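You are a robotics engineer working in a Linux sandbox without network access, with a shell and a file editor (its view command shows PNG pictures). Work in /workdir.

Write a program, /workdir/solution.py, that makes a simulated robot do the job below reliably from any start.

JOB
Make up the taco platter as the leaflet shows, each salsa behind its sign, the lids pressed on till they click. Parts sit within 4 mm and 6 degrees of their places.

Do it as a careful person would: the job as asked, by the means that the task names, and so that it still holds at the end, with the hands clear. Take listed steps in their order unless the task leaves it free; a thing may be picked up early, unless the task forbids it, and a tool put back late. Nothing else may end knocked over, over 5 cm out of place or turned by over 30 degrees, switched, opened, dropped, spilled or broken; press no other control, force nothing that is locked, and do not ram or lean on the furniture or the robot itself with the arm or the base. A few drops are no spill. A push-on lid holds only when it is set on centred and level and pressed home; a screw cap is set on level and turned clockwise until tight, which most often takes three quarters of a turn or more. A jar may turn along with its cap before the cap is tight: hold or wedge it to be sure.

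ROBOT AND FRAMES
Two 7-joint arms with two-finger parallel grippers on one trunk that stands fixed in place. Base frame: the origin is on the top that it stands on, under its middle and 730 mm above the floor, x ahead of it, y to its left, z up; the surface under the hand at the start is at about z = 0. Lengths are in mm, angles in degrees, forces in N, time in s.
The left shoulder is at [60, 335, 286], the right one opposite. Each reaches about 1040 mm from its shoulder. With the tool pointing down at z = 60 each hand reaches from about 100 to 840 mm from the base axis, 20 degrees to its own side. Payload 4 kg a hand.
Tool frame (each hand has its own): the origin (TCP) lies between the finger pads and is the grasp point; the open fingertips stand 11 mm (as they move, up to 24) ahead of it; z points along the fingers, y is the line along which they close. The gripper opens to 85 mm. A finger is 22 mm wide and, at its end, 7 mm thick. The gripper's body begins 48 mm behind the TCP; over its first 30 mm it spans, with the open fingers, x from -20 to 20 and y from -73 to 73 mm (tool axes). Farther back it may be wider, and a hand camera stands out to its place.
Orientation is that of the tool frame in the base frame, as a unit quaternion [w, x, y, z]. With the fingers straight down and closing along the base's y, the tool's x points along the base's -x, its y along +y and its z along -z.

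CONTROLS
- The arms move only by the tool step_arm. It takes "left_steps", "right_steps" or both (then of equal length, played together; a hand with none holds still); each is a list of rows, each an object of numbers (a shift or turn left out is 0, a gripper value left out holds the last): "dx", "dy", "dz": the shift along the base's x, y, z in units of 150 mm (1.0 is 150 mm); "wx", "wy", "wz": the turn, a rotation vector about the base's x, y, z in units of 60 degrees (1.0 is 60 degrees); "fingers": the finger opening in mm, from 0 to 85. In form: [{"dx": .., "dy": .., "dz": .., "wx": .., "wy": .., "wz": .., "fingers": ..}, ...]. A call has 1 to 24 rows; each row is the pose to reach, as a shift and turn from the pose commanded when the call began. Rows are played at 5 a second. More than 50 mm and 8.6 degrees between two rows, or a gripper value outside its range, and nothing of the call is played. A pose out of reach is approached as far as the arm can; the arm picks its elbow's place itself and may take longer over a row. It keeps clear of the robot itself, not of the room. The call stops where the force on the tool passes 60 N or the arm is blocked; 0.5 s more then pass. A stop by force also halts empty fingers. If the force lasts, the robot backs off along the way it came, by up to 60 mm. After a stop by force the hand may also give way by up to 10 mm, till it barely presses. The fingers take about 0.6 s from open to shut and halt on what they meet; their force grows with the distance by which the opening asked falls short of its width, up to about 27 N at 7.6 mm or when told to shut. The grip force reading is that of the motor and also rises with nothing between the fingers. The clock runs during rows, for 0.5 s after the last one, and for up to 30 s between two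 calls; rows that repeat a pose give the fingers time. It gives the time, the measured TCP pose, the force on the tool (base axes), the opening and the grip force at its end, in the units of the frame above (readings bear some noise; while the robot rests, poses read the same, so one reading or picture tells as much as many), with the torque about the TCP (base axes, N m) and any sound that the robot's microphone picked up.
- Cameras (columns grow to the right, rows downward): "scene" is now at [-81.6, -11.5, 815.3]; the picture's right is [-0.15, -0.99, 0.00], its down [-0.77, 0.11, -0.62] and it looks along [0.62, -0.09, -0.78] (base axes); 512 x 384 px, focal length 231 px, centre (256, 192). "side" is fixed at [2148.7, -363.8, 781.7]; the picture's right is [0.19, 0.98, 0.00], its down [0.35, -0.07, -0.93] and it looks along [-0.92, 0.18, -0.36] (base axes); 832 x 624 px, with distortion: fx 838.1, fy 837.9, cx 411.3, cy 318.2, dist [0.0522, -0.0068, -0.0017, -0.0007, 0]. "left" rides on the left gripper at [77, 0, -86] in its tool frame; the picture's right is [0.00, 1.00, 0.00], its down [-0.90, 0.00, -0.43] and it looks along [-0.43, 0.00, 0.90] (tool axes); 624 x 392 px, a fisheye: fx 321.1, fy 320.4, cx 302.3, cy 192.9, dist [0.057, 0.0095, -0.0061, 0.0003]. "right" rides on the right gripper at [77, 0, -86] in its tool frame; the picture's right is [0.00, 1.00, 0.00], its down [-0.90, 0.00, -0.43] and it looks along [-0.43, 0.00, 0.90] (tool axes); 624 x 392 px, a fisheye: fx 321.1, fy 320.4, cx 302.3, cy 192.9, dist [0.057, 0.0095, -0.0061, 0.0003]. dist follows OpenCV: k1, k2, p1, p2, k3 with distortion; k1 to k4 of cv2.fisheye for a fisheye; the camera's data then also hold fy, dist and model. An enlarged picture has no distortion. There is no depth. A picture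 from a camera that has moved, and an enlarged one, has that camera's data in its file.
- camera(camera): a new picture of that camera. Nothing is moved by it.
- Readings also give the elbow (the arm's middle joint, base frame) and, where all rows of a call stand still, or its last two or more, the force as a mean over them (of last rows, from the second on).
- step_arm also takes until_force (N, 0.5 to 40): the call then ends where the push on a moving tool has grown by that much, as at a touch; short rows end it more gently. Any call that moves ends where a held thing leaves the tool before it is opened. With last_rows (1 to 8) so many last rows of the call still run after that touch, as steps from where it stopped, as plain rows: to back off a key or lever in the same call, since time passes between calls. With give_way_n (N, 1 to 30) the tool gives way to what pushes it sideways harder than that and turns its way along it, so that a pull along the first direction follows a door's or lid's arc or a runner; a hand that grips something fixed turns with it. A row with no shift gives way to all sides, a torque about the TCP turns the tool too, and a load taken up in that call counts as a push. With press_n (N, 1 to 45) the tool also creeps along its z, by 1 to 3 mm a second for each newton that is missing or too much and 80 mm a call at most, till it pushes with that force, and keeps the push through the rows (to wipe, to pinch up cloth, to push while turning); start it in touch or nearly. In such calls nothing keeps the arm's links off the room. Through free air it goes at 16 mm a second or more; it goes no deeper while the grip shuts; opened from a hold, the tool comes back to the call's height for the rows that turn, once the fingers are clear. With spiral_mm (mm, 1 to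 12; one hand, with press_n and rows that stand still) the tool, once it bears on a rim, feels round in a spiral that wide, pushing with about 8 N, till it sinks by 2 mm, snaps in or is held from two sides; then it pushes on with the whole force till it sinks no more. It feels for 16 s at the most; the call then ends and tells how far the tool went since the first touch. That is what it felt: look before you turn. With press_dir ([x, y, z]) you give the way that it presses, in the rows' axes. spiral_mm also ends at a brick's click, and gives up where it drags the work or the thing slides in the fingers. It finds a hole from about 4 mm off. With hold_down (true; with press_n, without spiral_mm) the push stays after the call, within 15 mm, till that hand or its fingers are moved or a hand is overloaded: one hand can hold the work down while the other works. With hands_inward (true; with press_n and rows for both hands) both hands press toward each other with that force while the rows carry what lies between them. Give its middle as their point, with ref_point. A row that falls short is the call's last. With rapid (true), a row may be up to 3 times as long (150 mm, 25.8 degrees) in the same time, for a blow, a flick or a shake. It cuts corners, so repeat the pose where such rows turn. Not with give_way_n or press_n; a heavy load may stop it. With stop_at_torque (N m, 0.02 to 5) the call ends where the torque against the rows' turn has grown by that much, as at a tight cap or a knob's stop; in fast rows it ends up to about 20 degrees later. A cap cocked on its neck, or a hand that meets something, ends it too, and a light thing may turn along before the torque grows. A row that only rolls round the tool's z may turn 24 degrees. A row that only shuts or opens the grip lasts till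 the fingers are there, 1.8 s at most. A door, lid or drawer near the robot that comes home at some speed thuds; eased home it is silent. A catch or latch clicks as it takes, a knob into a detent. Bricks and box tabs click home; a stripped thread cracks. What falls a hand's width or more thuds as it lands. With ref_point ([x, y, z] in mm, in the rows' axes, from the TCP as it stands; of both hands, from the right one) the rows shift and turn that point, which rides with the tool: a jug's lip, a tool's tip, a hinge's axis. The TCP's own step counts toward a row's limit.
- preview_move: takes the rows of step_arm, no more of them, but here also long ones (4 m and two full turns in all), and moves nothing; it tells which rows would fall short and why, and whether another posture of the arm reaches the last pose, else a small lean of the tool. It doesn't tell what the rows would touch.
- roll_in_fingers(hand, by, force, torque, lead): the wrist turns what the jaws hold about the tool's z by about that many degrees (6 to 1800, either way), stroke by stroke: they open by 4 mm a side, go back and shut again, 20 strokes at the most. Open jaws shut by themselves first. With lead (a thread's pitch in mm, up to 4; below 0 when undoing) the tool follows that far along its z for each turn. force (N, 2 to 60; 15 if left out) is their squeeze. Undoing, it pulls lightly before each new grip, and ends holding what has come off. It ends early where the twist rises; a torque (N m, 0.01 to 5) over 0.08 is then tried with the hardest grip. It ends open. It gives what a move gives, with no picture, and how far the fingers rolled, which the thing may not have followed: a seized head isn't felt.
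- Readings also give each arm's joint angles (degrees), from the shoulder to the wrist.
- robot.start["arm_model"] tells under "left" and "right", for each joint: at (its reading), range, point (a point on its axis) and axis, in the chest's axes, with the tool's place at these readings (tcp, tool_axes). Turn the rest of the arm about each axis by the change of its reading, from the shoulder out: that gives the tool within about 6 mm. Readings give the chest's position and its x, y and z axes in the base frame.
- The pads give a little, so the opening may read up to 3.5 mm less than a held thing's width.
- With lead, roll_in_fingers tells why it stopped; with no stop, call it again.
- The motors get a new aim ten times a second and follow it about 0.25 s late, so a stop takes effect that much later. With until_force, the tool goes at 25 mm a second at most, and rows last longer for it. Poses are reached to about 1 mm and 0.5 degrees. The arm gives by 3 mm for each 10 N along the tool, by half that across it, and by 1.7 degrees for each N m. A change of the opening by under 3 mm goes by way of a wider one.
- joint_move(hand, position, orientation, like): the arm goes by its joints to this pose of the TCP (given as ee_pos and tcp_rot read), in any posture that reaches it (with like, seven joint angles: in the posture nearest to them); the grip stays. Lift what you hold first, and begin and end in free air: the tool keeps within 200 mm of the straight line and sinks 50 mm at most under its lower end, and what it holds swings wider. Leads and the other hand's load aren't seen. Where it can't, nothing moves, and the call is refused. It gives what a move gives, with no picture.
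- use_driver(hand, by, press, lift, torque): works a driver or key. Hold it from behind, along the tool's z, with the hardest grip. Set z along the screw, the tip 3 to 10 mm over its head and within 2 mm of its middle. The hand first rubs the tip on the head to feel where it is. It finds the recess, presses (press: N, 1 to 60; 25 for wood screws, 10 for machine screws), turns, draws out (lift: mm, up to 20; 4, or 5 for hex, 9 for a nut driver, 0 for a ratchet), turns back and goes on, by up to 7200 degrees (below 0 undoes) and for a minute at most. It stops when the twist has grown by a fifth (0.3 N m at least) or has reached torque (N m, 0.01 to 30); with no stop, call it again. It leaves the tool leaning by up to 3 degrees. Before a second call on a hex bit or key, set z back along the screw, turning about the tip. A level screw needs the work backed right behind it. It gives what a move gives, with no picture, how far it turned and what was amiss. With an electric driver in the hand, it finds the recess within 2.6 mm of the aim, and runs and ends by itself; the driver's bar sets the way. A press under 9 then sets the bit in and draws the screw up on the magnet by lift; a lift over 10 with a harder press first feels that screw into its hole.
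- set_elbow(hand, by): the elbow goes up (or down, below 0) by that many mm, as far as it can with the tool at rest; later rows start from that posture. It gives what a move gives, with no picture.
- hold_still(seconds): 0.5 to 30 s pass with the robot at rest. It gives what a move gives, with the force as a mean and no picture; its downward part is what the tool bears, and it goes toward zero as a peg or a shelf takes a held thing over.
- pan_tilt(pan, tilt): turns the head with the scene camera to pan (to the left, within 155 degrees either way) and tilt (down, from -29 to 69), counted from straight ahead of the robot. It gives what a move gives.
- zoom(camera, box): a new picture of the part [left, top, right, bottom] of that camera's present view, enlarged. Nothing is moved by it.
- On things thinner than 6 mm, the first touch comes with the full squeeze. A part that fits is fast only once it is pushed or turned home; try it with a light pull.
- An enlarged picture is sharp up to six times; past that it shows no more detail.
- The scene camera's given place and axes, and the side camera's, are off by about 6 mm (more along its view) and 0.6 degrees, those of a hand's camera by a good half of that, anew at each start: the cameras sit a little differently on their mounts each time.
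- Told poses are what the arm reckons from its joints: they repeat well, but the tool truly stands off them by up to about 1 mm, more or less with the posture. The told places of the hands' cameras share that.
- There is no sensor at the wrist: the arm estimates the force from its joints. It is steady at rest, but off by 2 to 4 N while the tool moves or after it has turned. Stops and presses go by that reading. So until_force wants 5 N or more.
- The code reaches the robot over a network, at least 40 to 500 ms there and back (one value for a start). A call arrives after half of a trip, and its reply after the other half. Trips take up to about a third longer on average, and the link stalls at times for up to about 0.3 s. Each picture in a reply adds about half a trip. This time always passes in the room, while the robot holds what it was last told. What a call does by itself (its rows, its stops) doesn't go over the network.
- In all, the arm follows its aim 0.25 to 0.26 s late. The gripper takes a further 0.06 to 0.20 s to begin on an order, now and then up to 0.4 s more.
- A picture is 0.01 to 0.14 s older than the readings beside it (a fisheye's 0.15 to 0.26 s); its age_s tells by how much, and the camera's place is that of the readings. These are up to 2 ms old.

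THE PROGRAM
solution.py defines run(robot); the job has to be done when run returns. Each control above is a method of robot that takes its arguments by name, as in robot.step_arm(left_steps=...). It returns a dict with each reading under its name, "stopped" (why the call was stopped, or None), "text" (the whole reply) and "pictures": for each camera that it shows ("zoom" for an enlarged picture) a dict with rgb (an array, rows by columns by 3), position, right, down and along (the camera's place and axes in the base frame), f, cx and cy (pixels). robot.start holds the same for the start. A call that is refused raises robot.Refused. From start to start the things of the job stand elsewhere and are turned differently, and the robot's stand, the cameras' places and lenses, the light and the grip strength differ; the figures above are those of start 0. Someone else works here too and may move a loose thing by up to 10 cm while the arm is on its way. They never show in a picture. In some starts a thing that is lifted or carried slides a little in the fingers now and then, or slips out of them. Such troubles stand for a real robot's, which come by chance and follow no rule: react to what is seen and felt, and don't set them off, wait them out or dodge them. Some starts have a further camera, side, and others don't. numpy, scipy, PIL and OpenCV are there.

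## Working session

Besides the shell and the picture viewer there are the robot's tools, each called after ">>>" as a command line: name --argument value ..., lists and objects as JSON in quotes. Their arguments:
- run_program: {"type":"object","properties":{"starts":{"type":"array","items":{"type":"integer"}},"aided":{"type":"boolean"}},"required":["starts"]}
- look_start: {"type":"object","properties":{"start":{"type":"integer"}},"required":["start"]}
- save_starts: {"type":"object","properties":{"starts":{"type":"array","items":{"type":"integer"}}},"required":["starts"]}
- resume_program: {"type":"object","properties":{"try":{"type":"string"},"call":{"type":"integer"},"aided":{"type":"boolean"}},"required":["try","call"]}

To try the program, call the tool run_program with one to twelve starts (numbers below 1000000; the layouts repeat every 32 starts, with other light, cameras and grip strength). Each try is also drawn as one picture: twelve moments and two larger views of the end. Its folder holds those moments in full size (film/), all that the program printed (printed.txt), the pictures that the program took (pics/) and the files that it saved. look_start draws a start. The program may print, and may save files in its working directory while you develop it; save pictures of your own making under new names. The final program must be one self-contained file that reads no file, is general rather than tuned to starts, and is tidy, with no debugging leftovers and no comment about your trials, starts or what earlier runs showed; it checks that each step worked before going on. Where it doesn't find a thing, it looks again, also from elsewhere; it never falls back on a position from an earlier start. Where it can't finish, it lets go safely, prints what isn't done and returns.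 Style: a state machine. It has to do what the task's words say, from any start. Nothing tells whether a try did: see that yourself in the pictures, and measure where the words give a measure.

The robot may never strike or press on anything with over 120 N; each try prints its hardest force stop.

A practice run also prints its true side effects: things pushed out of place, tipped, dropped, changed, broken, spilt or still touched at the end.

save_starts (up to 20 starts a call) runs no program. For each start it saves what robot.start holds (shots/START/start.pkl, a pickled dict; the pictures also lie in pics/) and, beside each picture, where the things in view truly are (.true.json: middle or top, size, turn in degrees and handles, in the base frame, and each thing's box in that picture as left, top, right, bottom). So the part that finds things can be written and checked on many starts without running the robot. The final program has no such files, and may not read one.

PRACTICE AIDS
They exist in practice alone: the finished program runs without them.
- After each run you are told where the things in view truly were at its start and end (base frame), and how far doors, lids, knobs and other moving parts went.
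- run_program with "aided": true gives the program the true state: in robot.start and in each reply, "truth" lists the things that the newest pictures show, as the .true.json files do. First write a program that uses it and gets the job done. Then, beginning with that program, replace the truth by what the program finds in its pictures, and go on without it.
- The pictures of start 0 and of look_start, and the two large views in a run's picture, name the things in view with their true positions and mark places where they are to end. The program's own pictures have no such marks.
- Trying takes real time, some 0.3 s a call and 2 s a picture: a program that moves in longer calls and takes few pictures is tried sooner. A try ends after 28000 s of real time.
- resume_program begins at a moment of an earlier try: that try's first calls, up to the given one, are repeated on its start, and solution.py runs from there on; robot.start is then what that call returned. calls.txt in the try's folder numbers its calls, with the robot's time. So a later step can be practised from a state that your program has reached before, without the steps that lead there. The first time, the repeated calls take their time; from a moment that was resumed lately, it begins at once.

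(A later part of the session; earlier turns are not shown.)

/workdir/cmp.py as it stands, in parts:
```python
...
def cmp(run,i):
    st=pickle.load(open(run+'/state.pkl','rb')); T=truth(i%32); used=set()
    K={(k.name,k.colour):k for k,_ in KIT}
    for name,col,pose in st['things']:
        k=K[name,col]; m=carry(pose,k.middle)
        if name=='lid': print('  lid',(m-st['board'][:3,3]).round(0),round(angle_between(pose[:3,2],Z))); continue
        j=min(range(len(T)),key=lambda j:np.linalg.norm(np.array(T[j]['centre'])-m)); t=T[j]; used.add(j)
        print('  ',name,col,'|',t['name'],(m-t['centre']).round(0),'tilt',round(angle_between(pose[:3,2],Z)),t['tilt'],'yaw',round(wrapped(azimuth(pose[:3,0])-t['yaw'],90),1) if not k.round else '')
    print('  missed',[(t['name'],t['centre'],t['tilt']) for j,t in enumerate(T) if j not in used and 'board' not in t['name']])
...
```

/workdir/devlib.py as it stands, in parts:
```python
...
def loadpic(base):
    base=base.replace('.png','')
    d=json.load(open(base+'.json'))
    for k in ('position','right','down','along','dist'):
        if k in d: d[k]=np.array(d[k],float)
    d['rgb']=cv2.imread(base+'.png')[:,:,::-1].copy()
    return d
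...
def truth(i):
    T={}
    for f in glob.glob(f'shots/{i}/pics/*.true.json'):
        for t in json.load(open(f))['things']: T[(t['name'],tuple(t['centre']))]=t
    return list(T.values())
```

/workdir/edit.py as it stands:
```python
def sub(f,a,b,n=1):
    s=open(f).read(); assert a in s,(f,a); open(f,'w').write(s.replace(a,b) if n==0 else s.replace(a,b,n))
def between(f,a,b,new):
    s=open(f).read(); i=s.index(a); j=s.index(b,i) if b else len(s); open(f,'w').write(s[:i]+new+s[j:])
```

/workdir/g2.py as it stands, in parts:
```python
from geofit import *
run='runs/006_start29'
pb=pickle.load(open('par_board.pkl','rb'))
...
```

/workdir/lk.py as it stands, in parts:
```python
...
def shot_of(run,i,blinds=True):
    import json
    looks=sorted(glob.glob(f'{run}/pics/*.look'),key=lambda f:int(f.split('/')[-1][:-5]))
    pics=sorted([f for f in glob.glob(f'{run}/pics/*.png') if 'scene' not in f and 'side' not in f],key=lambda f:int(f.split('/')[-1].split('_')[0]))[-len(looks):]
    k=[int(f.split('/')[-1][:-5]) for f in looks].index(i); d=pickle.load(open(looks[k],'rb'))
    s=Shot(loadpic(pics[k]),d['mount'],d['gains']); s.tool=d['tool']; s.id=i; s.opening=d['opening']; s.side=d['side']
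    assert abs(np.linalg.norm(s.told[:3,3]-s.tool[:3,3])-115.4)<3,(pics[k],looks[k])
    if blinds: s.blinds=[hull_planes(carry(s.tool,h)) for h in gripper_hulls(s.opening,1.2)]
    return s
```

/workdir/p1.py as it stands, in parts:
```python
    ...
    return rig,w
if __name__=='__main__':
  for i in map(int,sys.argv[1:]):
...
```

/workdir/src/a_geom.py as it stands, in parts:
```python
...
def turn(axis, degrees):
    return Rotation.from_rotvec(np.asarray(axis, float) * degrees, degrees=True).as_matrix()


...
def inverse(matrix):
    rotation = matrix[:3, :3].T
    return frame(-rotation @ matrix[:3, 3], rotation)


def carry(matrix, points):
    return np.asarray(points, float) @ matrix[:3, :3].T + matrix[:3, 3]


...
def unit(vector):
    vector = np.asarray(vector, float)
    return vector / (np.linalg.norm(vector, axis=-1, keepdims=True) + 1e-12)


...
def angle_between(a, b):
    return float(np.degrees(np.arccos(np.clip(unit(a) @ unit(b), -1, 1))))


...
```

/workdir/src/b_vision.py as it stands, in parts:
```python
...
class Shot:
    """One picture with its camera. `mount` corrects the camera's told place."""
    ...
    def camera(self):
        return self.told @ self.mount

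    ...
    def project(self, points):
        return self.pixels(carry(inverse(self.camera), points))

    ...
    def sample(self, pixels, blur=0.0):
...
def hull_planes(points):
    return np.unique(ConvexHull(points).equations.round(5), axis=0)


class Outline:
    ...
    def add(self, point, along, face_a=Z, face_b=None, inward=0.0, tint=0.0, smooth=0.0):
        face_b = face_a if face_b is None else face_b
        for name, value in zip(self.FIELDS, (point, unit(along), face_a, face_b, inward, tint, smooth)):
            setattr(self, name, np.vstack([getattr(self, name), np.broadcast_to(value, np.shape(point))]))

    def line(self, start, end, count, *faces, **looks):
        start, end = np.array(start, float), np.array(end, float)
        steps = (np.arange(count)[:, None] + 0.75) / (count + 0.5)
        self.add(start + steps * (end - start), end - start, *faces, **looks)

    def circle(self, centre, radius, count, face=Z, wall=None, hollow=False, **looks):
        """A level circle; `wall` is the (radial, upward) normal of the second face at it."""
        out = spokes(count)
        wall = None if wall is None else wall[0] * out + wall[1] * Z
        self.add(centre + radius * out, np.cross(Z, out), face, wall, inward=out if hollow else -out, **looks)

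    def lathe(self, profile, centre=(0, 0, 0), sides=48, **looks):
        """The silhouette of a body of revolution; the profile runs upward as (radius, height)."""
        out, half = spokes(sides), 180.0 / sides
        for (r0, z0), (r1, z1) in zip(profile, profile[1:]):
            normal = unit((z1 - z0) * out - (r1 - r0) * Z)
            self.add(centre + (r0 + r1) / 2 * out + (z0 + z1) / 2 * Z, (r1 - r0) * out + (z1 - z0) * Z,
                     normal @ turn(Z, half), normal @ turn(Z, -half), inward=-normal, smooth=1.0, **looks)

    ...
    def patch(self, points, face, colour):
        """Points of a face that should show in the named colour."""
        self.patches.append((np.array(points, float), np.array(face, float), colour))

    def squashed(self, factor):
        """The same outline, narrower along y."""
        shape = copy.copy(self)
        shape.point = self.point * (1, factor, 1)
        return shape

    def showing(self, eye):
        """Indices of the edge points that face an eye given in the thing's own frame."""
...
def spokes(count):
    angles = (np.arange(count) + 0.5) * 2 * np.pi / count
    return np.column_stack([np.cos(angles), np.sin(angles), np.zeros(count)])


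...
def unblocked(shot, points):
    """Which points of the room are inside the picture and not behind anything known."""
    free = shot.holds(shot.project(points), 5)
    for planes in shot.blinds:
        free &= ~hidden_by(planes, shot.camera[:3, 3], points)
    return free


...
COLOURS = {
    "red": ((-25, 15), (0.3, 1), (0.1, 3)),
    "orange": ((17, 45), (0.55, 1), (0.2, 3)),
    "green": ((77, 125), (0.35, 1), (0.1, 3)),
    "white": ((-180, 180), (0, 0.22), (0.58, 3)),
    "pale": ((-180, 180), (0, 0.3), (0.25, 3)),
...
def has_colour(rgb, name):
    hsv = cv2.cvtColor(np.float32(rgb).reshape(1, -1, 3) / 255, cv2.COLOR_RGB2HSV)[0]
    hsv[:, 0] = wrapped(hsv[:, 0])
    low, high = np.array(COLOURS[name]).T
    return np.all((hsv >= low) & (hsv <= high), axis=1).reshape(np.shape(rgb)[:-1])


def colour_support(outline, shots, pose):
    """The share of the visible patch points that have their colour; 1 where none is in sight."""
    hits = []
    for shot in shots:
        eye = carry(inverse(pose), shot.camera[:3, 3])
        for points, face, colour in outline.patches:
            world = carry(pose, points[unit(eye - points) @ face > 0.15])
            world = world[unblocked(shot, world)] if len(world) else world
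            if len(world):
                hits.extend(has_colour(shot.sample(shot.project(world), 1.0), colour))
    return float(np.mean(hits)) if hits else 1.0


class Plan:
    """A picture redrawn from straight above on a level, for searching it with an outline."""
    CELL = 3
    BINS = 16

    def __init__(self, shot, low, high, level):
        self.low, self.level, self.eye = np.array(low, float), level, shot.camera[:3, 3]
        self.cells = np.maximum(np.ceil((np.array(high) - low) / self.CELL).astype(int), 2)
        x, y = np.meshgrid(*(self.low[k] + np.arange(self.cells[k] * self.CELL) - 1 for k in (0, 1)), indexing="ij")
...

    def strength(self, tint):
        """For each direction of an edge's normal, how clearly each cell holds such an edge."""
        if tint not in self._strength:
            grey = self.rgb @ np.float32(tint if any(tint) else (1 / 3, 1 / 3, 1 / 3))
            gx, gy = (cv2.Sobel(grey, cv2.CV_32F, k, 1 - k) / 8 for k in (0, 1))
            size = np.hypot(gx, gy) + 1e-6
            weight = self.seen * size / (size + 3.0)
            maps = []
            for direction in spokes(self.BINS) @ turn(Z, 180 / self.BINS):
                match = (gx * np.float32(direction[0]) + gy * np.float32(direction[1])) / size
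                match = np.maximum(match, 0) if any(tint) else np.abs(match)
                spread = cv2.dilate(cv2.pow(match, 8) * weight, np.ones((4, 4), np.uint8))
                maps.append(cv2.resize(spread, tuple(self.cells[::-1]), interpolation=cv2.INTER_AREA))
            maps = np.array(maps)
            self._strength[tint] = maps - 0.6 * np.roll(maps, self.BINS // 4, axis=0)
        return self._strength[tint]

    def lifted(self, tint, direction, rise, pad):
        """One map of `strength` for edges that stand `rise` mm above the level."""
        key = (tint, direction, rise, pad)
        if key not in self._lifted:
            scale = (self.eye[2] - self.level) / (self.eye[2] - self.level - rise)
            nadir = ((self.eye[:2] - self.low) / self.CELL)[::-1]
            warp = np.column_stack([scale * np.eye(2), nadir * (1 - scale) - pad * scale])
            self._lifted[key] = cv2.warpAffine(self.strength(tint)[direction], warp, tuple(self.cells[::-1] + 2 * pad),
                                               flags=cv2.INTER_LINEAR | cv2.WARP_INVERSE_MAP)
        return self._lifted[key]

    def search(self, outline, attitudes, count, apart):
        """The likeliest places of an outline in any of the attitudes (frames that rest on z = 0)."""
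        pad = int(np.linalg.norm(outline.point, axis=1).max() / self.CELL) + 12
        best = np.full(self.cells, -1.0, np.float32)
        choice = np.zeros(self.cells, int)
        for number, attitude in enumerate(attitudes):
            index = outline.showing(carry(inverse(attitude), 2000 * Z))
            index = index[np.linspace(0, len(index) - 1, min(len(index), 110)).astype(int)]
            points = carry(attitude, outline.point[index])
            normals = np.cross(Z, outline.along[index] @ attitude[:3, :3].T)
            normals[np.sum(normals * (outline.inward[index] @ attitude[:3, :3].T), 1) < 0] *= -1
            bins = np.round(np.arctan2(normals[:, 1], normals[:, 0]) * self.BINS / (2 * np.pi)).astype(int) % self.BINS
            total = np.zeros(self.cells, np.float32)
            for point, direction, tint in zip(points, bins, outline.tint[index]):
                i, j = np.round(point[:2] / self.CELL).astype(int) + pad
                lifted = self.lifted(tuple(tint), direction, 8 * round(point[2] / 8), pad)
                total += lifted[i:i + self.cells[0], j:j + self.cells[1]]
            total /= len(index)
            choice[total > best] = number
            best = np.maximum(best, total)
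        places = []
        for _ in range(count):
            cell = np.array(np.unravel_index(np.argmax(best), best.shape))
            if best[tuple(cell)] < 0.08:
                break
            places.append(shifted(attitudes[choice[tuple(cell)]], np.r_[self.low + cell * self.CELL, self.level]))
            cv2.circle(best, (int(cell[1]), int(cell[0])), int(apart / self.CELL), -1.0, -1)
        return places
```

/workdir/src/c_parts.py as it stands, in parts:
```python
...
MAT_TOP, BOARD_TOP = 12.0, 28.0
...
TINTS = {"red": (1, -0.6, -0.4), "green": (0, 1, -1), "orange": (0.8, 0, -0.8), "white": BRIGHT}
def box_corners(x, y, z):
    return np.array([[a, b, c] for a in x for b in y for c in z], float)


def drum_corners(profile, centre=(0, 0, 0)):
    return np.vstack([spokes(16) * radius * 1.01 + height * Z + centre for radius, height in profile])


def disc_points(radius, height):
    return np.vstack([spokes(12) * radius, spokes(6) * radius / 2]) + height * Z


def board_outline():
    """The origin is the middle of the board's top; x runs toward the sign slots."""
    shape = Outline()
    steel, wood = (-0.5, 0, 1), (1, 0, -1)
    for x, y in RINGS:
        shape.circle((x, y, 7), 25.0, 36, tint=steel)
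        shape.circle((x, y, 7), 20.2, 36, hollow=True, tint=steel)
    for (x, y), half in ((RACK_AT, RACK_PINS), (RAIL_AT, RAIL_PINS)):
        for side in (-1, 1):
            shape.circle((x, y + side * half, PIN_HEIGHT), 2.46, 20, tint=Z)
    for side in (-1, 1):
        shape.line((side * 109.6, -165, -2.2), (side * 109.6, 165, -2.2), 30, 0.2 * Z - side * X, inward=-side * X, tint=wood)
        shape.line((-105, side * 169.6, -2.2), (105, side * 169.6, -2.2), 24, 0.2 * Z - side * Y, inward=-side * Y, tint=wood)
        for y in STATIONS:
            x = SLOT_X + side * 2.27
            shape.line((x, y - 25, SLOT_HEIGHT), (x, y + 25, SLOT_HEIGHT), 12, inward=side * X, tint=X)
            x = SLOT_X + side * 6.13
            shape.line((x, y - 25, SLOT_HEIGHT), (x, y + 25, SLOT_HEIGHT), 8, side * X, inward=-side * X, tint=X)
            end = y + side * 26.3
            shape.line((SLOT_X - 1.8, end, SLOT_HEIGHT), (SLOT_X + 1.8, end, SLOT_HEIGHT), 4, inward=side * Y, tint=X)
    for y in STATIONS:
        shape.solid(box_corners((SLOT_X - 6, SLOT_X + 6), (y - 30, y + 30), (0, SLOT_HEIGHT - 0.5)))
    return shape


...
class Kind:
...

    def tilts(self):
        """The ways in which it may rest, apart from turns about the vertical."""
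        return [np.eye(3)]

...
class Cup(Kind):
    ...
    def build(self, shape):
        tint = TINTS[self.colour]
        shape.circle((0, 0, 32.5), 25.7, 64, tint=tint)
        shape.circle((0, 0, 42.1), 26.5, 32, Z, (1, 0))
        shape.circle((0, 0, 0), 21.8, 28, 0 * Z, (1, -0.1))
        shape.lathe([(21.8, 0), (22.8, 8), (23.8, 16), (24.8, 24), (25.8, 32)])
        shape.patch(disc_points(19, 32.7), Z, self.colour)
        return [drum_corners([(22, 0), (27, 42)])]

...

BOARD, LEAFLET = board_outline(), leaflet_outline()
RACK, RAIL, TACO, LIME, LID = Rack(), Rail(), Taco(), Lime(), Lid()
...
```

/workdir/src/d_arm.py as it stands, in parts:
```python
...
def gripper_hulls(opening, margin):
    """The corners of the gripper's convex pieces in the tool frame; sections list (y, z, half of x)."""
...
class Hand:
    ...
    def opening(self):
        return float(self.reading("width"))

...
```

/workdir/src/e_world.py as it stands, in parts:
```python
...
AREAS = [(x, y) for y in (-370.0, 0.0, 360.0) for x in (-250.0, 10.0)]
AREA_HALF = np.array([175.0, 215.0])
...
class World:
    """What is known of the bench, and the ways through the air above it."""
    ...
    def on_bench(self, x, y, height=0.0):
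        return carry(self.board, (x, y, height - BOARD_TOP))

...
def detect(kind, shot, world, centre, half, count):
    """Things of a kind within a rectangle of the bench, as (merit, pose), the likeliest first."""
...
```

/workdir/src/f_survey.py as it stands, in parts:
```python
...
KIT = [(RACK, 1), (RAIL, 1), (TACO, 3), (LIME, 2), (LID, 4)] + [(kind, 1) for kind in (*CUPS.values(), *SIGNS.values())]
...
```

View /workdir/view/a.png

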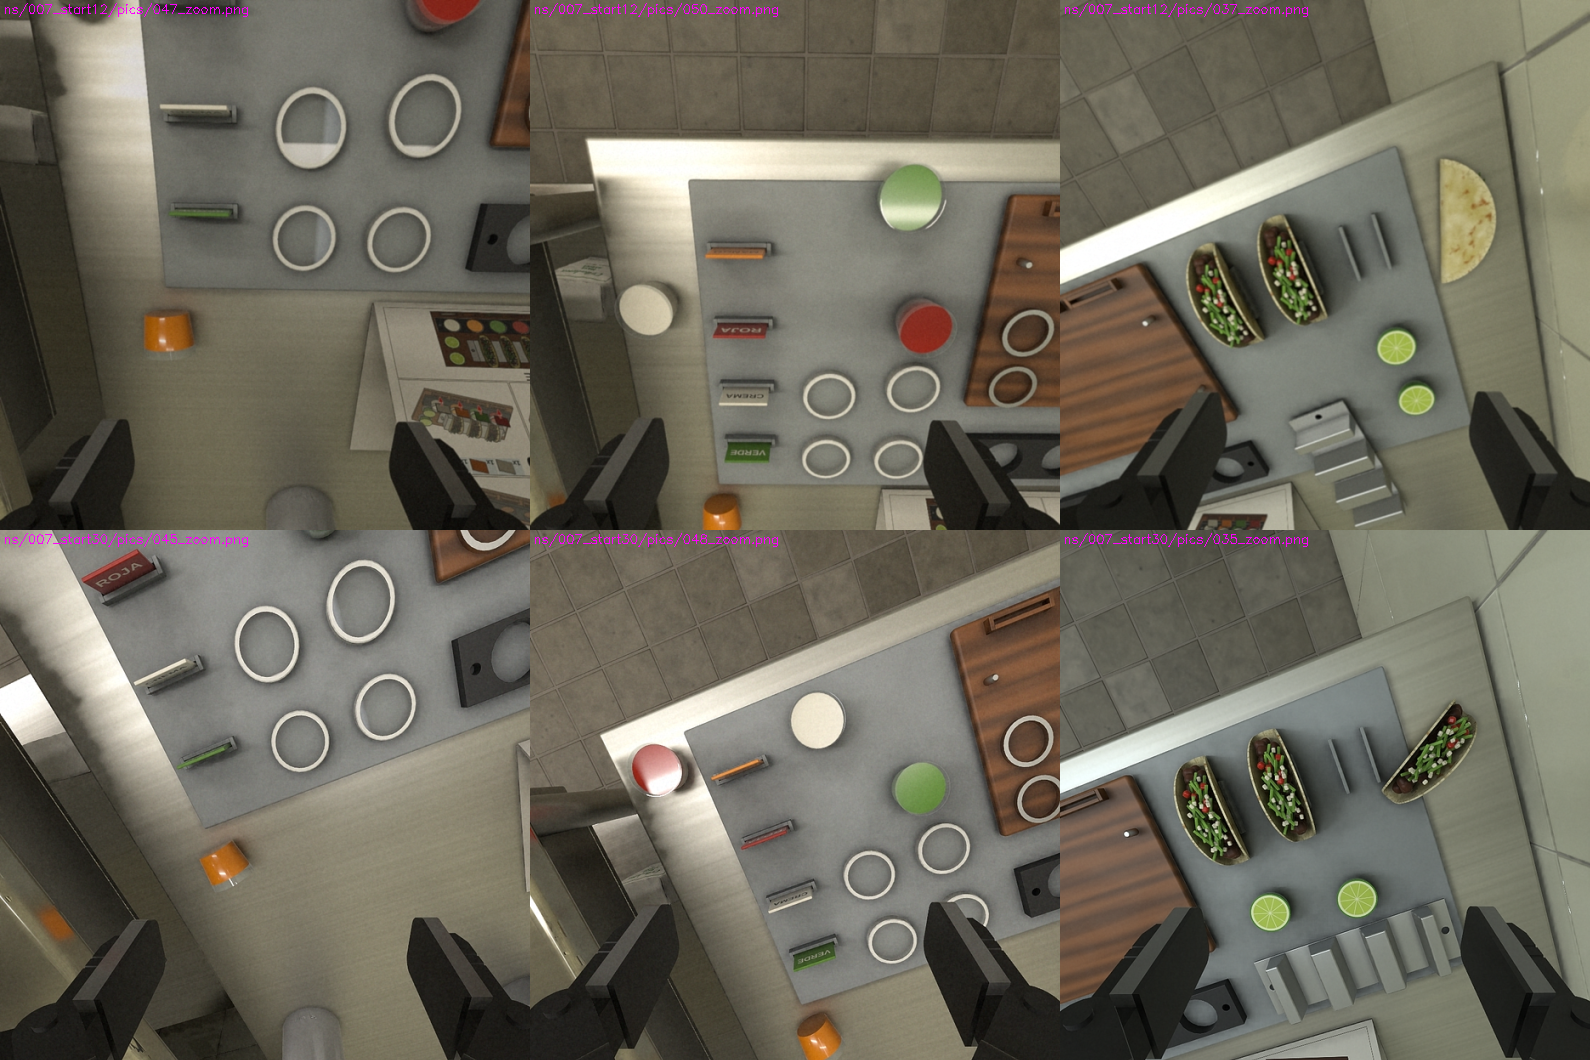

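```bash
cd /workdir && python - <<'E'
from edit import *
f='src/b_vision.py'
sub(f,'''    def circle(self, centre, radius, count, face=Z, wall=None, hollow=False, **looks):
        """A level circle; `wall` is the (radial, upward) normal of the second face at it."""
        out = spokes(count)
        wall = None if wall is None else wall[0] * out + wall[1] * Z
        self.add(centre + radius * out, np.cross(Z, out), face, wall, inward=out if hollow else -out, **looks)
''','''    def circle(self, centre, radius, count, face=Z, wall=None, inward=(-1, 0), **looks):
        """A level circle; `wall`, the normal of the second face at it, and `inward` are (radial, upward)."""
        out = spokes(count)
        wall = None if wall is None else wall[0] * out + wall[1] * Z
        self.add(centre + radius * out, np.cross(Z, out), face, wall, inward[0] * out + inward[1] * Z, **looks)
''')
sub('src/c_parts.py','hollow=True','inward=(1, 0)',0)
sub(f,'''        """Points of a face that should show in the named colour."""
        self.patches.append((np.array(points, float), np.array(face, float), colour))
''','''        """Points that should show in the named colour: on a face, or from all sides where that is None."""
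        self.patches.append((np.array(points, float), face, colour))

    def coloured(self, eye):
        """The points of each patch that face an eye given in the thing's own frame, with their colour."""
        return [(points if face is None else points[unit(eye - points) @ face > 0.15], colour)
                for points, face, colour in self.patches]
''')
between(f,'def colour_support','class Plan','''def colour_support(outline, shots, pose):
    """The share of the visible patch points that have their colour, glare counting little; 1 where none shows."""
    hits, weights = [], []
    for shot in shots:
        for points, colour in outline.coloured(carry(inverse(pose), shot.camera[:3, 3])):
            world = carry(pose, points)
            world = world[unblocked(shot, world)] if len(world) else world
            if len(world):
                rgb = shot.sample(shot.project(world), 1.0)
                hit = has_colour(rgb, colour)
                hits.extend(hit)
                weights.extend(np.where(~hit & has_colour(rgb, "glare"), 0.15, 1.0))
    return float(np.average(hits, weights=weights)) if hits else 1.0


''')
sub(f,'''    "red": ((-25, 15), (0.3, 1), (0.1, 3)),
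    "orange": ((17, 45), (0.55, 1), (0.2, 3)),
    "green": ((77, 125), (0.35, 1), (0.1, 3)),
''','''    "red": ((-25, 13), (0.25, 1), (0.1, 3)),
    "orange": ((17, 42), (0.5, 1), (0.25, 3)),
    "green": ((77, 130), (0.25, 1), (0.1, 3)),
    "glare": ((-180, 180), (0, 0.5), (0.68, 3)),
''')
between(f,'    def strength(self, tint):','    def search','''    def strength(self, tint):
        """For each direction of an edge's normal, how clearly each cell holds such an edge."""
        if tint not in self._strength:
            grey = self.rgb @ np.float32(tint if any(tint) else (1 / 3, 1 / 3, 1 / 3))
            gx, gy = (cv2.Sobel(grey, cv2.CV_32F, k, 1 - k) / 8 for k in (0, 1))
            size = np.hypot(gx, gy) + 1e-6
            weight = self.seen * size / (size + 3.0)
            maps = []
            for direction in spokes(self.BINS) @ turn(Z, 180 / self.BINS):
                match = (gx * np.float32(direction[0]) + gy * np.float32(direction[1])) / size
                maps.append(self.pooled(cv2.pow(np.maximum(match, 0) if any(tint) else np.abs(match), 8) * weight))
            maps = np.array(maps)
            self._strength[tint] = maps - 0.6 * np.roll(maps, self.BINS // 4, axis=0)
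        return self._strength[tint]

    def pooled(self, fine):
        return cv2.resize(cv2.dilate(np.float32(fine), np.ones((4, 4), np.uint8)), tuple(self.cells[::-1]),
                          interpolation=cv2.INTER_AREA)

    def evidence(self, cue, point, pad):
        """For each cell, how well a cue shows at a point offset from it: a colour's name, or (tint, direction)."""
        rise = 8 * round(point[2] / 8)
        if (cue, rise, pad) not in self._lifted:
            flat = self.pooled(has_colour(self.rgb, cue) & self.seen) if cue in COLOURS else self.strength(cue[0])[cue[1]]
            scale = (self.eye[2] - self.level) / (self.eye[2] - self.level - rise)
            nadir = ((self.eye[:2] - self.low) / self.CELL)[::-1]
            warp = np.column_stack([scale * np.eye(2), nadir * (1 - scale) - pad * scale])
            self._lifted[cue, rise, pad] = cv2.warpAffine(flat, warp, tuple(self.cells[::-1] + 2 * pad),
                                                          flags=cv2.INTER_LINEAR | cv2.WARP_INVERSE_MAP)
        i, j = np.round(point[:2] / self.CELL).astype(int) + pad
        return self._lifted[cue, rise, pad][i:i + self.cells[0], j:j + self.cells[1]]

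''')
between(f,'            index = outline.showing(carry(inverse(attitude), 2000 * Z))','            choice[total > best]','''            eye = carry(inverse(attitude), 2000 * Z)
            index = outline.showing(eye)
            index = index[np.linspace(0, len(index) - 1, min(len(index), 110)).astype(int)]
            normals = np.cross(Z, outline.along[index] @ attitude[:3, :3].T)
            normals[np.sum(normals * (outline.inward[index] @ attitude[:3, :3].T), 1) < 0] *= -1
            bins = np.round(np.arctan2(normals[:, 1], normals[:, 0]) * self.BINS / (2 * np.pi)).astype(int) % self.BINS
            edges = list(zip(zip(map(tuple, outline.tint[index]), bins), carry(attitude, outline.point[index])))
            colours = [(colour, point) for points, colour in outline.coloured(eye) for point in carry(attitude, points)]
            total = sum(self.evidence(cue, point, pad) for cue, point in edges) / len(edges)
            if colours:
                total *= 0.2 + 0.8 * sum(self.evidence(cue, point, pad) for cue, point in colours) / len(colours)
''')
f='src/c_parts.py'
between(f,'        shape.circle((0, 0, 32.5), 25.7, 64','        return [drum_corners([(22, 0), (27, 42)])]','''        shape.circle((0, 0, 32.5), 25.7, 64, Z, (1, -0.6), (-1, -0.5), tint=tint)
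        shape.circle((0, 0, 42.1), 26.5, 32, Z, (1, 0))
        shape.circle((0, 0, 0), 21.8, 28, 0 * Z, (1, -0.1), (-1, 1), tint=tint)
        shape.lathe([(21.8, 0), (22.8, 8), (23.8, 16), (24.8, 24), (25.8, 32)], tint=tint)
        shape.patch(np.vstack([disc_points(18, 29), disc_points(12, 8)[::3]]), None, self.colour)
''')
between(f,'        tint = TINTS[self.colour]\n        for side in (-1, 1):\n            x, face','BOARD, LEAFLET =','''        """The outline leaves out the foot, which a holder or a slot hides."""
        tint = TINTS[self.colour]
        for side in (-1, 1):
            x, face = side * 1.5, side * X
            shape.line((x, -25, 44), (x, 25, 44), 20, Z, face)
            for end in (-1, 1):
                shape.line((x, end * 25, 16), (x, end * 25, 44), 10, face, end * Y, inward=-end * Y, tint=tint)
            shape.line((-1.5, side * 25, 44), (1.5, side * 25, 44), 4, inward=-side * Y, tint=tint)
        shape.patch([(0, y, z) for y in range(-20, 21, 8) for z in (39, 43.5)], None, self.colour)
        return [box_corners((-1.5, 1.5), (-25, 25), (0, 44))]

    def gripped(self, opening):
        shape = copy.copy(self.outline)
        for side in (-1, 1):
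            shape.line((side * 1.5, -25, 0), (side * 1.5, 25, 0), 20, side * X, inward=Z, tint=TINTS[self.colour])
        return shape


''')
sub(f,'''    def tilts(self):
        """The ways in which it may rest''','''    def gripped(self, opening):
        """The outline between fingers at an opening."""
        return self.outline.squashed(min(1.0, opening / self.width) if self.soft else 1.0)

    def tilts(self):
        """The ways in which it may rest''')
E
cat > s1.py <<'E'
# offline survey test on early runs
from geofit import *
from devlib import truth
import time
np.set_printoptions(suppress=True,precision=2,linewidth=200)
def load(run):
    st=pickle.load(open(run+'/state.pkl','rb')); L=pickle.load(open(run+'/looks.pkl','rb'))
    pics=sorted([f for f in glob.glob(f'{run}/pics/*.png') if not f.split('/')[-1].startswith('000')])
    S=[]
    for f,l in list(zip(pics,L))[-6:]:
        s=Shot(loadpic(f),st['mount'][l['side']],st['gains'][l['side']]); s.tool=l['tool']; s.file=f
        s.blinds=[hull_planes(carry(s.tool,h)) for h in gripper_hulls(l['opening'],1.2)]; S.append(s)
    return World(st['board']),S
def report(w,S,T,only=None):
    found=[];t0=time.time()
    for s,(x,y) in zip(S,AREAS):
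        c=w.on_bench(x,y,MAT_TOP)
        for k,n in KIT:
            if only and k.name not in only: continue
            found+=[(m,k,p,s) for m,p in detect(k,s,w,c,AREA_HALF,n)]
    hit={}
    for m,k,p,s in sorted(found,key=lambda f:-f[0]):
        if k is LID: continue
        mid=carry(p,k.middle); t=min(T,key=lambda t:np.linalg.norm(mid-t['centre'])); d=mid-t['centre']
        ok=np.linalg.norm(d)<16 and (k.colour or '') in t['name'] and k.name in t['name']
        if ok: hit.setdefault((t['name'],tuple(t['centre'])),[]).append('%.2f %s %d/%d'%(m,d.round(0),angle_between(p[:3,2],Z),t['tilt']))
        else: print('   FALSE',k.name,k.colour,'%.2f'%m,mid.round(0),'tilt %d'%angle_between(p[:3,2],Z),'near',t['name'],d.round(0),s.file[-12:])
    for t in T:
        if 'board' in t['name'] or only and not any(o in t['name'] for o in only): continue
        print('  ',t['name'],hit.get((t['name'],tuple(t['centre'])),'MISSED %s %s'%(t['centre'],t['tilt'])))
    print('  lids',[round(m,2) for m,k,p,s in found if k is LID],'time',round(time.time()-t0))
if __name__=='__main__':
    for r in ('006_start29','007_start12','007_start20','007_start3','007_start30'):
        print(r); w,S=load('runs/'+r); report(w,S,truth(int(r.split('start')[1])),sys.argv[1:])
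E
python s1.py cup sign
```

```text
006_start29Traceback (most recent call last):
  File "/workdir/s1.py", line 34, in <module>
    print(r); w,S=load('runs/'+r); report(w,S,truth(int(r.split('start')[1])),sys.argv[1:])
                  ~~~~^^^^^^^^^^^
  File "/workdir/s1.py", line 7, in load
    st=pickle.load(open(run+'/state.pkl','rb')); L=pickle.load(open(run+'/looks.pkl','rb'))
                   ~~~~^^^^^^^^^^^^^^^^^^^^^^^
FileNotFoundError: [Errno 2] No such file or directory: 'runs/006_start29/state.pkl'
```

```bash
cd /workdir && ls runs/00[56]*/*.pkl; sed -i "s/'006_start29','007_start12'/'007_start12'/" s1.py && python s1.py cup sign
```

```text
runs/006_start29/log.pkl
007_start12
   FALSE sign white 0.29 [ 395. -237.   28.] tilt 9 near steel taco rack [38. 16.  1.] 034_zoom.png
   FALSE sign white 0.27 [294.  34.  30.] tilt 1 near black salsa rail [-136.    9.   11.] 040_zoom.png
   FALSE sign white 0.24 [ 403. -260.   27.] tilt 9 near steel taco rack [46. -7. -0.] 034_zoom.png
   FALSE sign white 0.22 [226.  61.  30.] tilt 1 near black salsa rail [-204.   36.   11.] 040_zoom.png
   FALSE cup white 0.17 [746.  84.  31.] tilt 75 near serving board [131.  59.   3.] 043_zoom.png
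   FALSE cup white 0.16 [321. 101.  29.] tilt 84 near black salsa rail [-109.   76.   10.] 040_zoom.png
   FALSE cup white 0.16 [746. 105.  31.] tilt 75 near serving board [131.  80.   3.] 043_zoom.png
   FALSE cup white 0.15 [746. 150.  30.] tilt 74 near green salsa cup [  24. -140.   -3.] 043_zoom.png
   FALSE cup white 0.12 [746. 124.  31.] tilt 75 near serving board [131.  99.   3.] 043_zoom.png
   FALSE sign orange 0.11 [675. 422.  34.] tilt 0 near orange salsa sign [  0. -18.   0.] 050_zoom.png
   FALSE cup white 0.11 [745. 177.  32.] tilt 75 near green salsa cup [  23. -113.   -1.] 043_zoom.png
   FALSE cup white 0.10 [745. 199.  33.] tilt 74 near green salsa cup [ 23. -91.   0.] 043_zoom.png
   FALSE cup white 0.10 [327. 217.  32.] tilt 75 near black salsa rail [-103.  192.   13.] 047_zoom.png
   FALSE cup white 0.08 [ 468. -233.   28.] tilt 86 near steel taco rack [111.  20.   1.] 034_zoom.png
   FALSE sign white 0.08 [ 336. -245.   29.] tilt 1 near steel taco rack [-21.   8.   2.] 034_zoom.png
   FALSE cup white 0.06 [ 753. -153.   29.] tilt 84 near beef taco [98. 62. -9.] 037_zoom.png
   FALSE cup white 0.05 [ 454. -251.   28.] tilt 87 near steel taco rack [97.  2.  1.] 034_zoom.png
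   FALSE cup white 0.05 [209. 190.  31.] tilt 80 near black salsa rail [-221.  165.   12.] 040_zoom.png
   FALSE cup white 0.05 [ 753. -280.   29.] tilt 84 near beef taco [98. 15. -9.] 037_zoom.png
   FALSE cup white 0.05 [ 753. -246.   30.] tilt 84 near beef taco [ 98. -31.  -8.] 037_zoom.png
   FALSE cup white 0.05 [754. 431.  29.] tilt 86 near orange salsa sign [79. -9. -5.] 050_zoom.png
   FALSE sign orange 0.04 [718. -46.  28.] tilt 1 near serving board [103. -71.  -0.] 043_zoom.png
   FALSE cup white 0.04 [754. 497.  29.] tilt 86 near orange salsa sign [79. 57. -5.] 050_zoom.png
   FALSE cup red 0.04 [603. 441.  36.] tilt 69 near red salsa sign [3. 1. 2.] 050_zoom.png
   FALSE cup white 0.04 [ 753. -225.   30.] tilt 84 near beef taco [ 98. -10.  -8.] 037_zoom.png
   FALSE cup orange 0.04 [681. 443.  31.] tilt 79 near orange salsa sign [ 6.  3. -3.] 050_zoom.png
   FALSE cup white 0.04 [ 470. -261.   29.] tilt 86 near lime half [ 10. 112.   5.] 034_zoom.png
   FALSE cup white 0.04 [754. 453.  30.] tilt 86 near orange salsa sign [79. 13. -4.] 050_zoom.png
   FALSE cup white 0.04 [ 452. -221.   28.] tilt 87 near steel taco rack [95. 32.  1.] 034_zoom.png
   FALSE cup white 0.04 [754. 517.  28.] tilt 86 near orange salsa sign [79. 77. -6.] 050_zoom.png
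   FALSE cup white 0.04 [271. 175.  31.] tilt 81 near black salsa rail [-159.  150.   12.] 040_zoom.png
   FALSE cup green 0.04 [458. 444.  30.] tilt 84 near green salsa sign [ 8.  4. -4.] 047_zoom.png
   FALSE cup white 0.04 [754. 404.  29.] tilt 86 near orange salsa sign [ 79. -36.  -5.] 050_zoom.png
   FALSE cup green 0.03 [438. 443.  26.] tilt 93 near green salsa sign [-12.   3.  -8.] 047_zoom.png
   FALSE cup white 0.02 [ 753. -177.   30.] tilt 84 near beef taco [98. 38. -8.] 037_zoom.png
   FALSE cup white 0.02 [ 328. -143.   35.] tilt 73 near steel taco rack [-29. 110.   8.] 040_zoom.png
   FALSE cup white 0.01 [ 753. -196.   30.] tilt 84 near beef taco [98. 19. -8.] 037_zoom.png
   red salsa cup ['0.18 [-3. -4. -7.] 5/0']
   red salsa sign ['0.52 [-0. -1. -0.] 0/0']
   green salsa cup ['0.17 [ 0. -0. -0.] 0/0']
   green salsa sign ['0.40 [ 0.  0. -0.] 0/0']
   orange salsa cup MISSED [332.0, 482.0, 24.0] 83
   orange salsa sign ['0.53 [ 0. -0.  0.] 0/0']
   white salsa cup ['0.33 [-0.  0.  0.] 0/0']
   white salsa sign ['0.54 [ 0.  0. -0.] 0/0', '0.49 [-0. -0. -0.] 0/0']
  lids [] time 19
007_start20
   FALSE sign white 0.30 [ 427. -272.   34.] tilt 0 near steel taco rack [-15. -21.   6.] 035_zoom.png
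   FALSE sign white 0.28 [ 452. -272.   34.] tilt 0 near steel taco rack [ 10. -21.   6.] 035_zoom.png
   FALSE cup white 0.22 [ 426. -360.   32.] tilt 80 near steel taco rack [ -16. -109.    4.] 035_zoom.png
   FALSE cup white 0.17 [ 452. -360.   32.] tilt 80 near steel taco rack [  10. -109.    4.] 035_zoom.png
   FALSE cup white 0.15 [442. 403.  33.] tilt 0 near green salsa sign [-18. -86.  -1.] 048_zoom.png
   FALSE cup white 0.14 [747. 239.  31.] tilt 76 near green salsa cup [ 127. -155.   -2.] 044_zoom.png
   FALSE cup white 0.14 [522. 403.  33.] tilt 0 near white salsa sign [-13. -86.  -1.] 048_zoom.png
   FALSE cup white 0.13 [321. 145.  28.] tilt 87 near black salsa rail [-120.   71.    9.] 041_zoom.png
   FALSE cup white 0.13 [747. 261.  31.] tilt 76 near green salsa cup [ 127. -133.   -2.] 044_zoom.png
   FALSE cup white 0.13 [304. 149.  29.] tilt 85 near black salsa rail [-137.   75.   10.] 041_zoom.png
   FALSE cup white 0.13 [746. 473.  32.] tilt 76 near orange salsa sign [ 61. -16.  -2.] 051_zoom.png
   FALSE cup green 0.11 [450. 489.  27.] tilt 92 near green salsa sign [-10.   0.  -7.] 048_zoom.png
   FALSE sign white 0.10 [736. 436.  28.] tilt 0 near orange salsa sign [ 51. -53.  -6.] 051_zoom.png
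   FALSE sign white 0.08 [753. 512.  29.] tilt 3 near white salsa cup [ 18. -44.   2.] 051_zoom.png
   FALSE cup white 0.08 [746. 427.  33.] tilt 76 near orange salsa sign [ 61. -62.  -1.] 051_zoom.png
   FALSE sign white 0.08 [736. 461.  28.] tilt 0 near orange salsa sign [ 51. -28.  -6.] 051_zoom.png
   FALSE sign white 0.06 [735. 480.  34.] tilt 0 near orange salsa sign [50. -9. -0.] 051_zoom.png
   FALSE cup white 0.06 [746. 447.  32.] tilt 76 near orange salsa sign [ 61. -42.  -2.] 051_zoom.png
   FALSE cup white 0.06 [ 753. -132.   29.] tilt 86 near beef taco [86. 34. -9.] 038_zoom.png
   FALSE cup white 0.05 [ 426. -252.   32.] tilt 79 near steel taco rack [-16.  -1.   4.] 035_zoom.png
   FALSE cup white 0.05 [746. 332.  32.] tilt 76 near green salsa cup [126. -62.  -1.] 051_zoom.png
   FALSE cup white 0.04 [ 426. -315.   28.] tilt 88 near steel taco rack [-16. -64.   0.] 035_zoom.png
   FALSE cup white 0.04 [322. 264.  34.] tilt 73 near orange salsa cup [ -29. -151.   13.] 048_zoom.png
   FALSE cup white 0.03 [ 753. -104.   29.] tilt 86 near beef taco [86. 62. -9.] 038_zoom.png
   FALSE cup white 0.03 [ 753. -149.   29.] tilt 86 near beef taco [86. 17. -9.] 038_zoom.png
   FALSE cup white 0.03 [ 753. -195.   29.] tilt 86 near beef taco [ 86. -29.  -9.] 038_zoom.png
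   FALSE cup green 0.03 [469. 489.  29.] tilt 86 near green salsa sign [ 9.  0. -5.] 048_zoom.png
   FALSE cup white 0.03 [299. -93.  32.] tilt 76 near lime half [-56. 178.  20.] 041_zoom.png
   FALSE sign white 0.02 [294. 269.  28.] tilt 10 near orange salsa cup [ -57. -146.    7.] 048_zoom.png
   FALSE cup white 0.02 [ 752. -298.   29.] tilt 86 near beef taco [85. 28. -9.] 038_zoom.png
   FALSE cup white 0.02 [ 753. -174.   29.] tilt 86 near beef taco [86. -8. -9.] 038_zoom.png
   FALSE cup orange 0.02 [677. 491.  29.] tilt 86 near orange salsa sign [-8.  2. -5.] 051_zoom.png
   FALSE cup white 0.02 [ 453. -315.   28.] tilt 88 near steel taco rack [ 11. -64.   0.] 035_zoom.png
   FALSE cup red 0.02 [617. 491.  31.] tilt 81 near red salsa sign [ 7.  2. -3.] 051_zoom.png
   FALSE sign green 0.00 [ 603. -247.   27.] tilt 1 near beef taco [ -9.  -2. -11.] 038_zoom.png
   red salsa cup ['0.19 [ 1. -1.  2.] 7/0']
   red salsa sign ['0.32 [ 0. -0. -0.] 0/0']
   green salsa cup ['0.41 [ 1. -0. -0.] 0/0']
   green salsa sign ['0.50 [ 0. -1. -0.] 0/0', '0.40 [ 1.  0. -3.] 0/0']
   orange salsa cup ['0.19 [ 0. -0. -1.] 5/0']
   orange salsa sign ['0.54 [1. 0. 0.] 0/0']
   white salsa cup ['0.18 [ 1. -0.  1.] 19/19']
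   white salsa sign ['0.54 [ 1.  0. -0.] 0/0']
  lids [] time 18
007_start3
   FALSE sign white 0.34 [ 522. -454.   27.] tilt 1 near steel taco rack [ 75. -46.   1.] 035_zoom.png
   FALSE cup white 0.22 [458. -11.  36.] tilt 72 near black salsa rail [-72.  64.  17.] 041_zoom.png
   FALSE cup white 0.20 [462.   8.  36.] tilt 71 near black salsa rail [-68.  83.  17.] 041_zoom.png
   FALSE cup white 0.18 [454. -27.  35.] tilt 71 near black salsa rail [-76.  48.  16.] 041_zoom.png
   FALSE cup white 0.06 [474.  97.  30.] tilt 80 near black salsa rail [-56. 172.  11.] 048_zoom.png
   FALSE cup white 0.06 [ 404. -158.   35.] tilt 72 near black salsa rail [-126.  -83.   16.] 041_zoom.png
   FALSE sign green 0.06 [ 738. -392.   34.] tilt 0 near beef taco [-17.   3.  -4.] 038_zoom.png
   FALSE cup green 0.05 [537. 341.  27.] tilt 92 near green salsa sign [-13.   1.  -7.] 048_zoom.png
   FALSE sign green 0.04 [ 754. -394.   34.] tilt 0 near beef taco [-1.  1. -4.] 038_zoom.png
   FALSE cup white 0.04 [844. 393.  33.] tilt 75 near red salsa cup [17. 55.  0.] 051_zoom.png
   FALSE cup white 0.04 [ 846. -380.   33.] tilt 75 near beef taco [91. 15. -5.] 038_zoom.png
   FALSE cup white 0.04 [ 355. -255.   27.] tilt 88 near steel taco rack [-92. 153.   1.] 035_zoom.png
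   FALSE cup red 0.04 [688. 334.  28.] tilt 92 near red salsa sign [-12.  -6.  -6.] 051_zoom.png
   FALSE cup white 0.03 [ 846. -253.   32.] tilt 75 near beef taco [91. 62. -6.] 038_zoom.png
   FALSE cup white 0.03 [ 846. -326.   33.] tilt 75 near beef taco [ 91. -11.  -5.] 038_zoom.png
   FALSE cup white 0.03 [844. 435.  33.] tilt 75 near orange salsa cup [63.  9. 12.] 051_zoom.png
   FALSE cup white 0.03 [610. 246.  37.] tilt 15 near white salsa sign [-15. -94.   3.] 048_zoom.png
   FALSE cup white 0.03 [844. 417.  34.] tilt 74 near orange salsa cup [63. -9. 13.] 051_zoom.png
   FALSE cup white 0.02 [ 846. -302.   33.] tilt 75 near beef taco [91. 13. -5.] 038_zoom.png
   FALSE cup white 0.02 [ 846. -276.   33.] tilt 75 near beef taco [91. 39. -5.] 038_zoom.png
   FALSE cup red 0.02 [705. 342.  31.] tilt 81 near red salsa sign [ 5.  2. -3.] 051_zoom.png
   FALSE cup green 0.02 [557. 343.  29.] tilt 85 near green salsa sign [ 7.  3. -5.] 048_zoom.png
   FALSE cup white 0.02 [844. 291.  33.] tilt 74 near red salsa cup [ 17. -47.  -0.] 051_zoom.png
   FALSE cup white 0.02 [844. 258.  33.] tilt 75 near red salsa cup [ 17. -80.   0.] 051_zoom.png
   FALSE cup orange 0.01 [766. 344.  29.] tilt 86 near orange salsa sign [-9.  4. -5.] 051_zoom.png
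   FALSE cup white 0.01 [ 520. -471.   31.] tilt 80 near steel taco rack [ 73. -63.   5.] 035_zoom.png
   FALSE cup green 0.01 [ 742. -393.   31.] tilt 83 near beef taco [-13.   2.  -7.] 038_zoom.png
   FALSE sign white 0.00 [596. 248.  34.] tilt 0 near white salsa sign [-29. -92.  -0.] 048_zoom.png
   red salsa cup ['0.34 [ 0.  1. -4.] 3/0']
   red salsa sign ['0.08 [ 2. -0. -0.] 0/0']
   green salsa cup ['0.23 [-1. -0. -1.] 0/0', '0.15 [  6.   9. -11.] 7/0']
   green salsa sign ['0.49 [-1.  0. -0.] 0/0', '0.17 [-1. -1. -0.] 0/0']
   orange salsa cup MISSED [781.0, 426.0, 21.0] 0
   orange salsa sign ['0.54 [-1.  0.  0.] 0/0']
   white salsa cup ['0.35 [-1.  0.  0.] 0/0']
   white salsa sign ['0.54 [-1. -0. -0.] 0/0', '0.51 [-1.  0.  0.] 0/0']
  lids [] time 19
007_start30
   FALSE sign white 0.46 [ 494. -472.   34.] tilt 0 near steel taco rack [ 14. -22.   6.] 031_zoom.png
   FALSE sign white 0.32 [ 494. -385.   28.] tilt 0 near steel taco rack [14. 65. -0.] 031_zoom.png
   FALSE sign white 0.29 [324. -42.  30.] tilt 5 near black salsa rail [-156.   83.   11.] 038_zoom.png
   FALSE cup white 0.28 [ 495. -513.   30.] tilt 84 near steel taco rack [ 15. -63.   2.] 031_zoom.png
   FALSE sign white 0.28 [ 326. -125.   34.] tilt 0 near black salsa rail [-154.    0.   15.] 038_zoom.png
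   FALSE cup white 0.27 [ 470. -513.   30.] tilt 84 near steel taco rack [-10. -63.   2.] 031_zoom.png
   FALSE cup white 0.26 [ 496. -559.   29.] tilt 84 near lime half [-67. -82.   5.] 031_zoom.png
   FALSE cup white 0.21 [ 474. -559.   28.] tilt 84 near steel taco rack [  -6. -109.   -0.] 031_zoom.png
   FALSE cup white 0.18 [ 501. -558.   31.] tilt 80 near lime half [-62. -81.   7.] 035_zoom.png
   FALSE cup white 0.18 [712. 355.  29.] tilt 86 near red salsa cup [-43. -15.   8.] 048_zoom.png
   FALSE cup white 0.17 [352. -33.  31.] tilt 84 near black salsa rail [-128.   92.   12.] 038_zoom.png
   FALSE sign green 0.17 [ 703. -441.   34.] tilt 0 near beef taco [-2.  4. -4.] 035_zoom.png
   FALSE sign white 0.16 [ 323. -102.   30.] tilt 2 near black salsa rail [-157.   23.   11.] 038_zoom.png
   FALSE sign green 0.15 [ 676. -589.   26.] tilt 3 near beef taco [-12.  14.  -9.] 035_zoom.png
   FALSE sign white 0.13 [ 472. -385.   28.] tilt 2 near steel taco rack [-8. 65.  0.] 031_zoom.png
   FALSE sign orange 0.12 [553. -39.  28.] tilt 0 near black salsa rail [73. 86.  9.] 038_zoom.png
   FALSE sign orange 0.12 [ 768. -186.   28.] tilt 2 near serving board [103. -61.   0.] 041_zoom.png
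   FALSE sign green 0.12 [ 700. -354.   34.] tilt 0 near beef taco [-5. 11. -4.] 035_zoom.png
   FALSE cup red 0.10 [639. 285.  28.] tilt 91 near red salsa sign [-11.  -5.  -6.] 048_zoom.png
   FALSE sign white 0.09 [ 320. -296.   30.] tilt 2 near steel taco rack [-160.  154.    2.] 038_zoom.png
   FALSE cup green 0.08 [ 702. -442.   31.] tilt 84 near beef taco [-3.  3. -7.] 035_zoom.png
   FALSE sign white 0.08 [ 494. -445.   34.] tilt 0 near steel taco rack [14.  5.  6.] 031_zoom.png
   FALSE sign green 0.07 [ 719. -359.   34.] tilt 0 near beef taco [14.  6. -4.] 035_zoom.png
   FALSE cup white 0.07 [794. -18.  33.] tilt 74 near serving board [129. 107.   5.] 041_zoom.png
   FALSE cup white 0.07 [794. 334.  34.] tilt 74 near red salsa cup [ 39. -36.  13.] 048_zoom.png
   FALSE sign orange 0.06 [ 769. -204.   28.] tilt 0 near serving board [104. -79.  -0.] 041_zoom.png
   FALSE cup white 0.06 [794.  41.  34.] tilt 74 near white salsa cup [  54. -157.    1.] 041_zoom.png
   FALSE cup white 0.05 [794. -40.  33.] tilt 74 near serving board [129.  85.   5.] 041_zoom.png
   FALSE cup white 0.05 [794.  19.  33.] tilt 74 near green salsa cup [ 152. -103.    0.] 041_zoom.png
   FALSE cup white 0.05 [ 795. -299.   32.] tilt 74 near beef taco [90. 66. -6.] 035_zoom.png
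   FALSE cup white 0.05 [794. 210.  34.] tilt 74 near white salsa cup [54. 12.  1.] 048_zoom.png
   FALSE cup green 0.05 [489. 298.  28.] tilt 92 near green salsa sign [-11.   8.  -6.] 045_zoom.png
   FALSE cup white 0.05 [ 794. -321.   35.] tilt 74 near beef taco [89. 44. -3.] 035_zoom.png
   FALSE cup white 0.05 [ 724. -603.   30.] tilt 83 near beef taco [36.  0. -5.] 035_zoom.png
   FALSE cup orange 0.05 [717. 293.  29.] tilt 85 near orange salsa sign [-8.  3. -5.] 048_zoom.png
   FALSE cup white 0.04 [794. 305.  33.] tilt 74 near orange salsa sign [69. 15. -1.] 048_zoom.png
   FALSE sign white 0.04 [ 397. -145.   22.] tilt 0 near black salsa rail [-83. -20.   3.] 038_zoom.png
   FALSE sign white 0.04 [568. 420.  27.] tilt 5 near white salsa sign [ -7. 130.  -7.] 045_zoom.png
   FALSE cup white 0.04 [ 795. -355.   34.] tilt 74 near beef taco [90. 10. -4.] 035_zoom.png
   FALSE cup red 0.03 [656. 293.  31.] tilt 82 near red salsa sign [ 6.  3. -3.] 048_zoom.png
   FALSE cup white 0.03 [794. 273.  33.] tilt 74 near orange salsa sign [ 69. -17.  -1.] 048_zoom.png
   FALSE cup white 0.03 [ 795. -378.   34.] tilt 74 near beef taco [ 90. -13.  -4.] 035_zoom.png
   FALSE sign green 0.02 [ 719. -443.   34.] tilt 0 near beef taco [14.  2. -4.] 035_zoom.png
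   FALSE cup green 0.02 [508. 297.  29.] tilt 87 near green salsa sign [ 8.  7. -5.] 045_zoom.png
   FALSE sign white 0.02 [773.   4.  34.] tilt 0 near serving board [108. 129.   6.] 041_zoom.png
   FALSE cup white 0.00 [569. 347.  34.] tilt 76 near white salsa sign [-6. 57. -0.] 045_zoom.png
   red salsa cup ['0.12 [-3. -5. 12.] 0/0']
   red salsa sign MISSED [650.0, 290.0, 34.0] 0
   green salsa cup ['0.26 [-1. -1. -3.] 0/0']
   green salsa sign ['0.49 [-1. -1. -0.] 0/0', '0.45 [-0.  0. -0.] 0/0']
   orange salsa cup ['0.33 [ 1. -1.  5.] 83/83']
   orange salsa sign ['0.54 [-0. -0.  0.] 0/0']
   white salsa cup ['0.47 [-0.  0. -0.] 0/0']
   white salsa sign ['0.46 [-2.  1. -4.] 1/0', '0.42 [-0.  1. -0.] 0/0', '0.06 [-0. 13. -0.] 0/0']
  lids [] time 21
```

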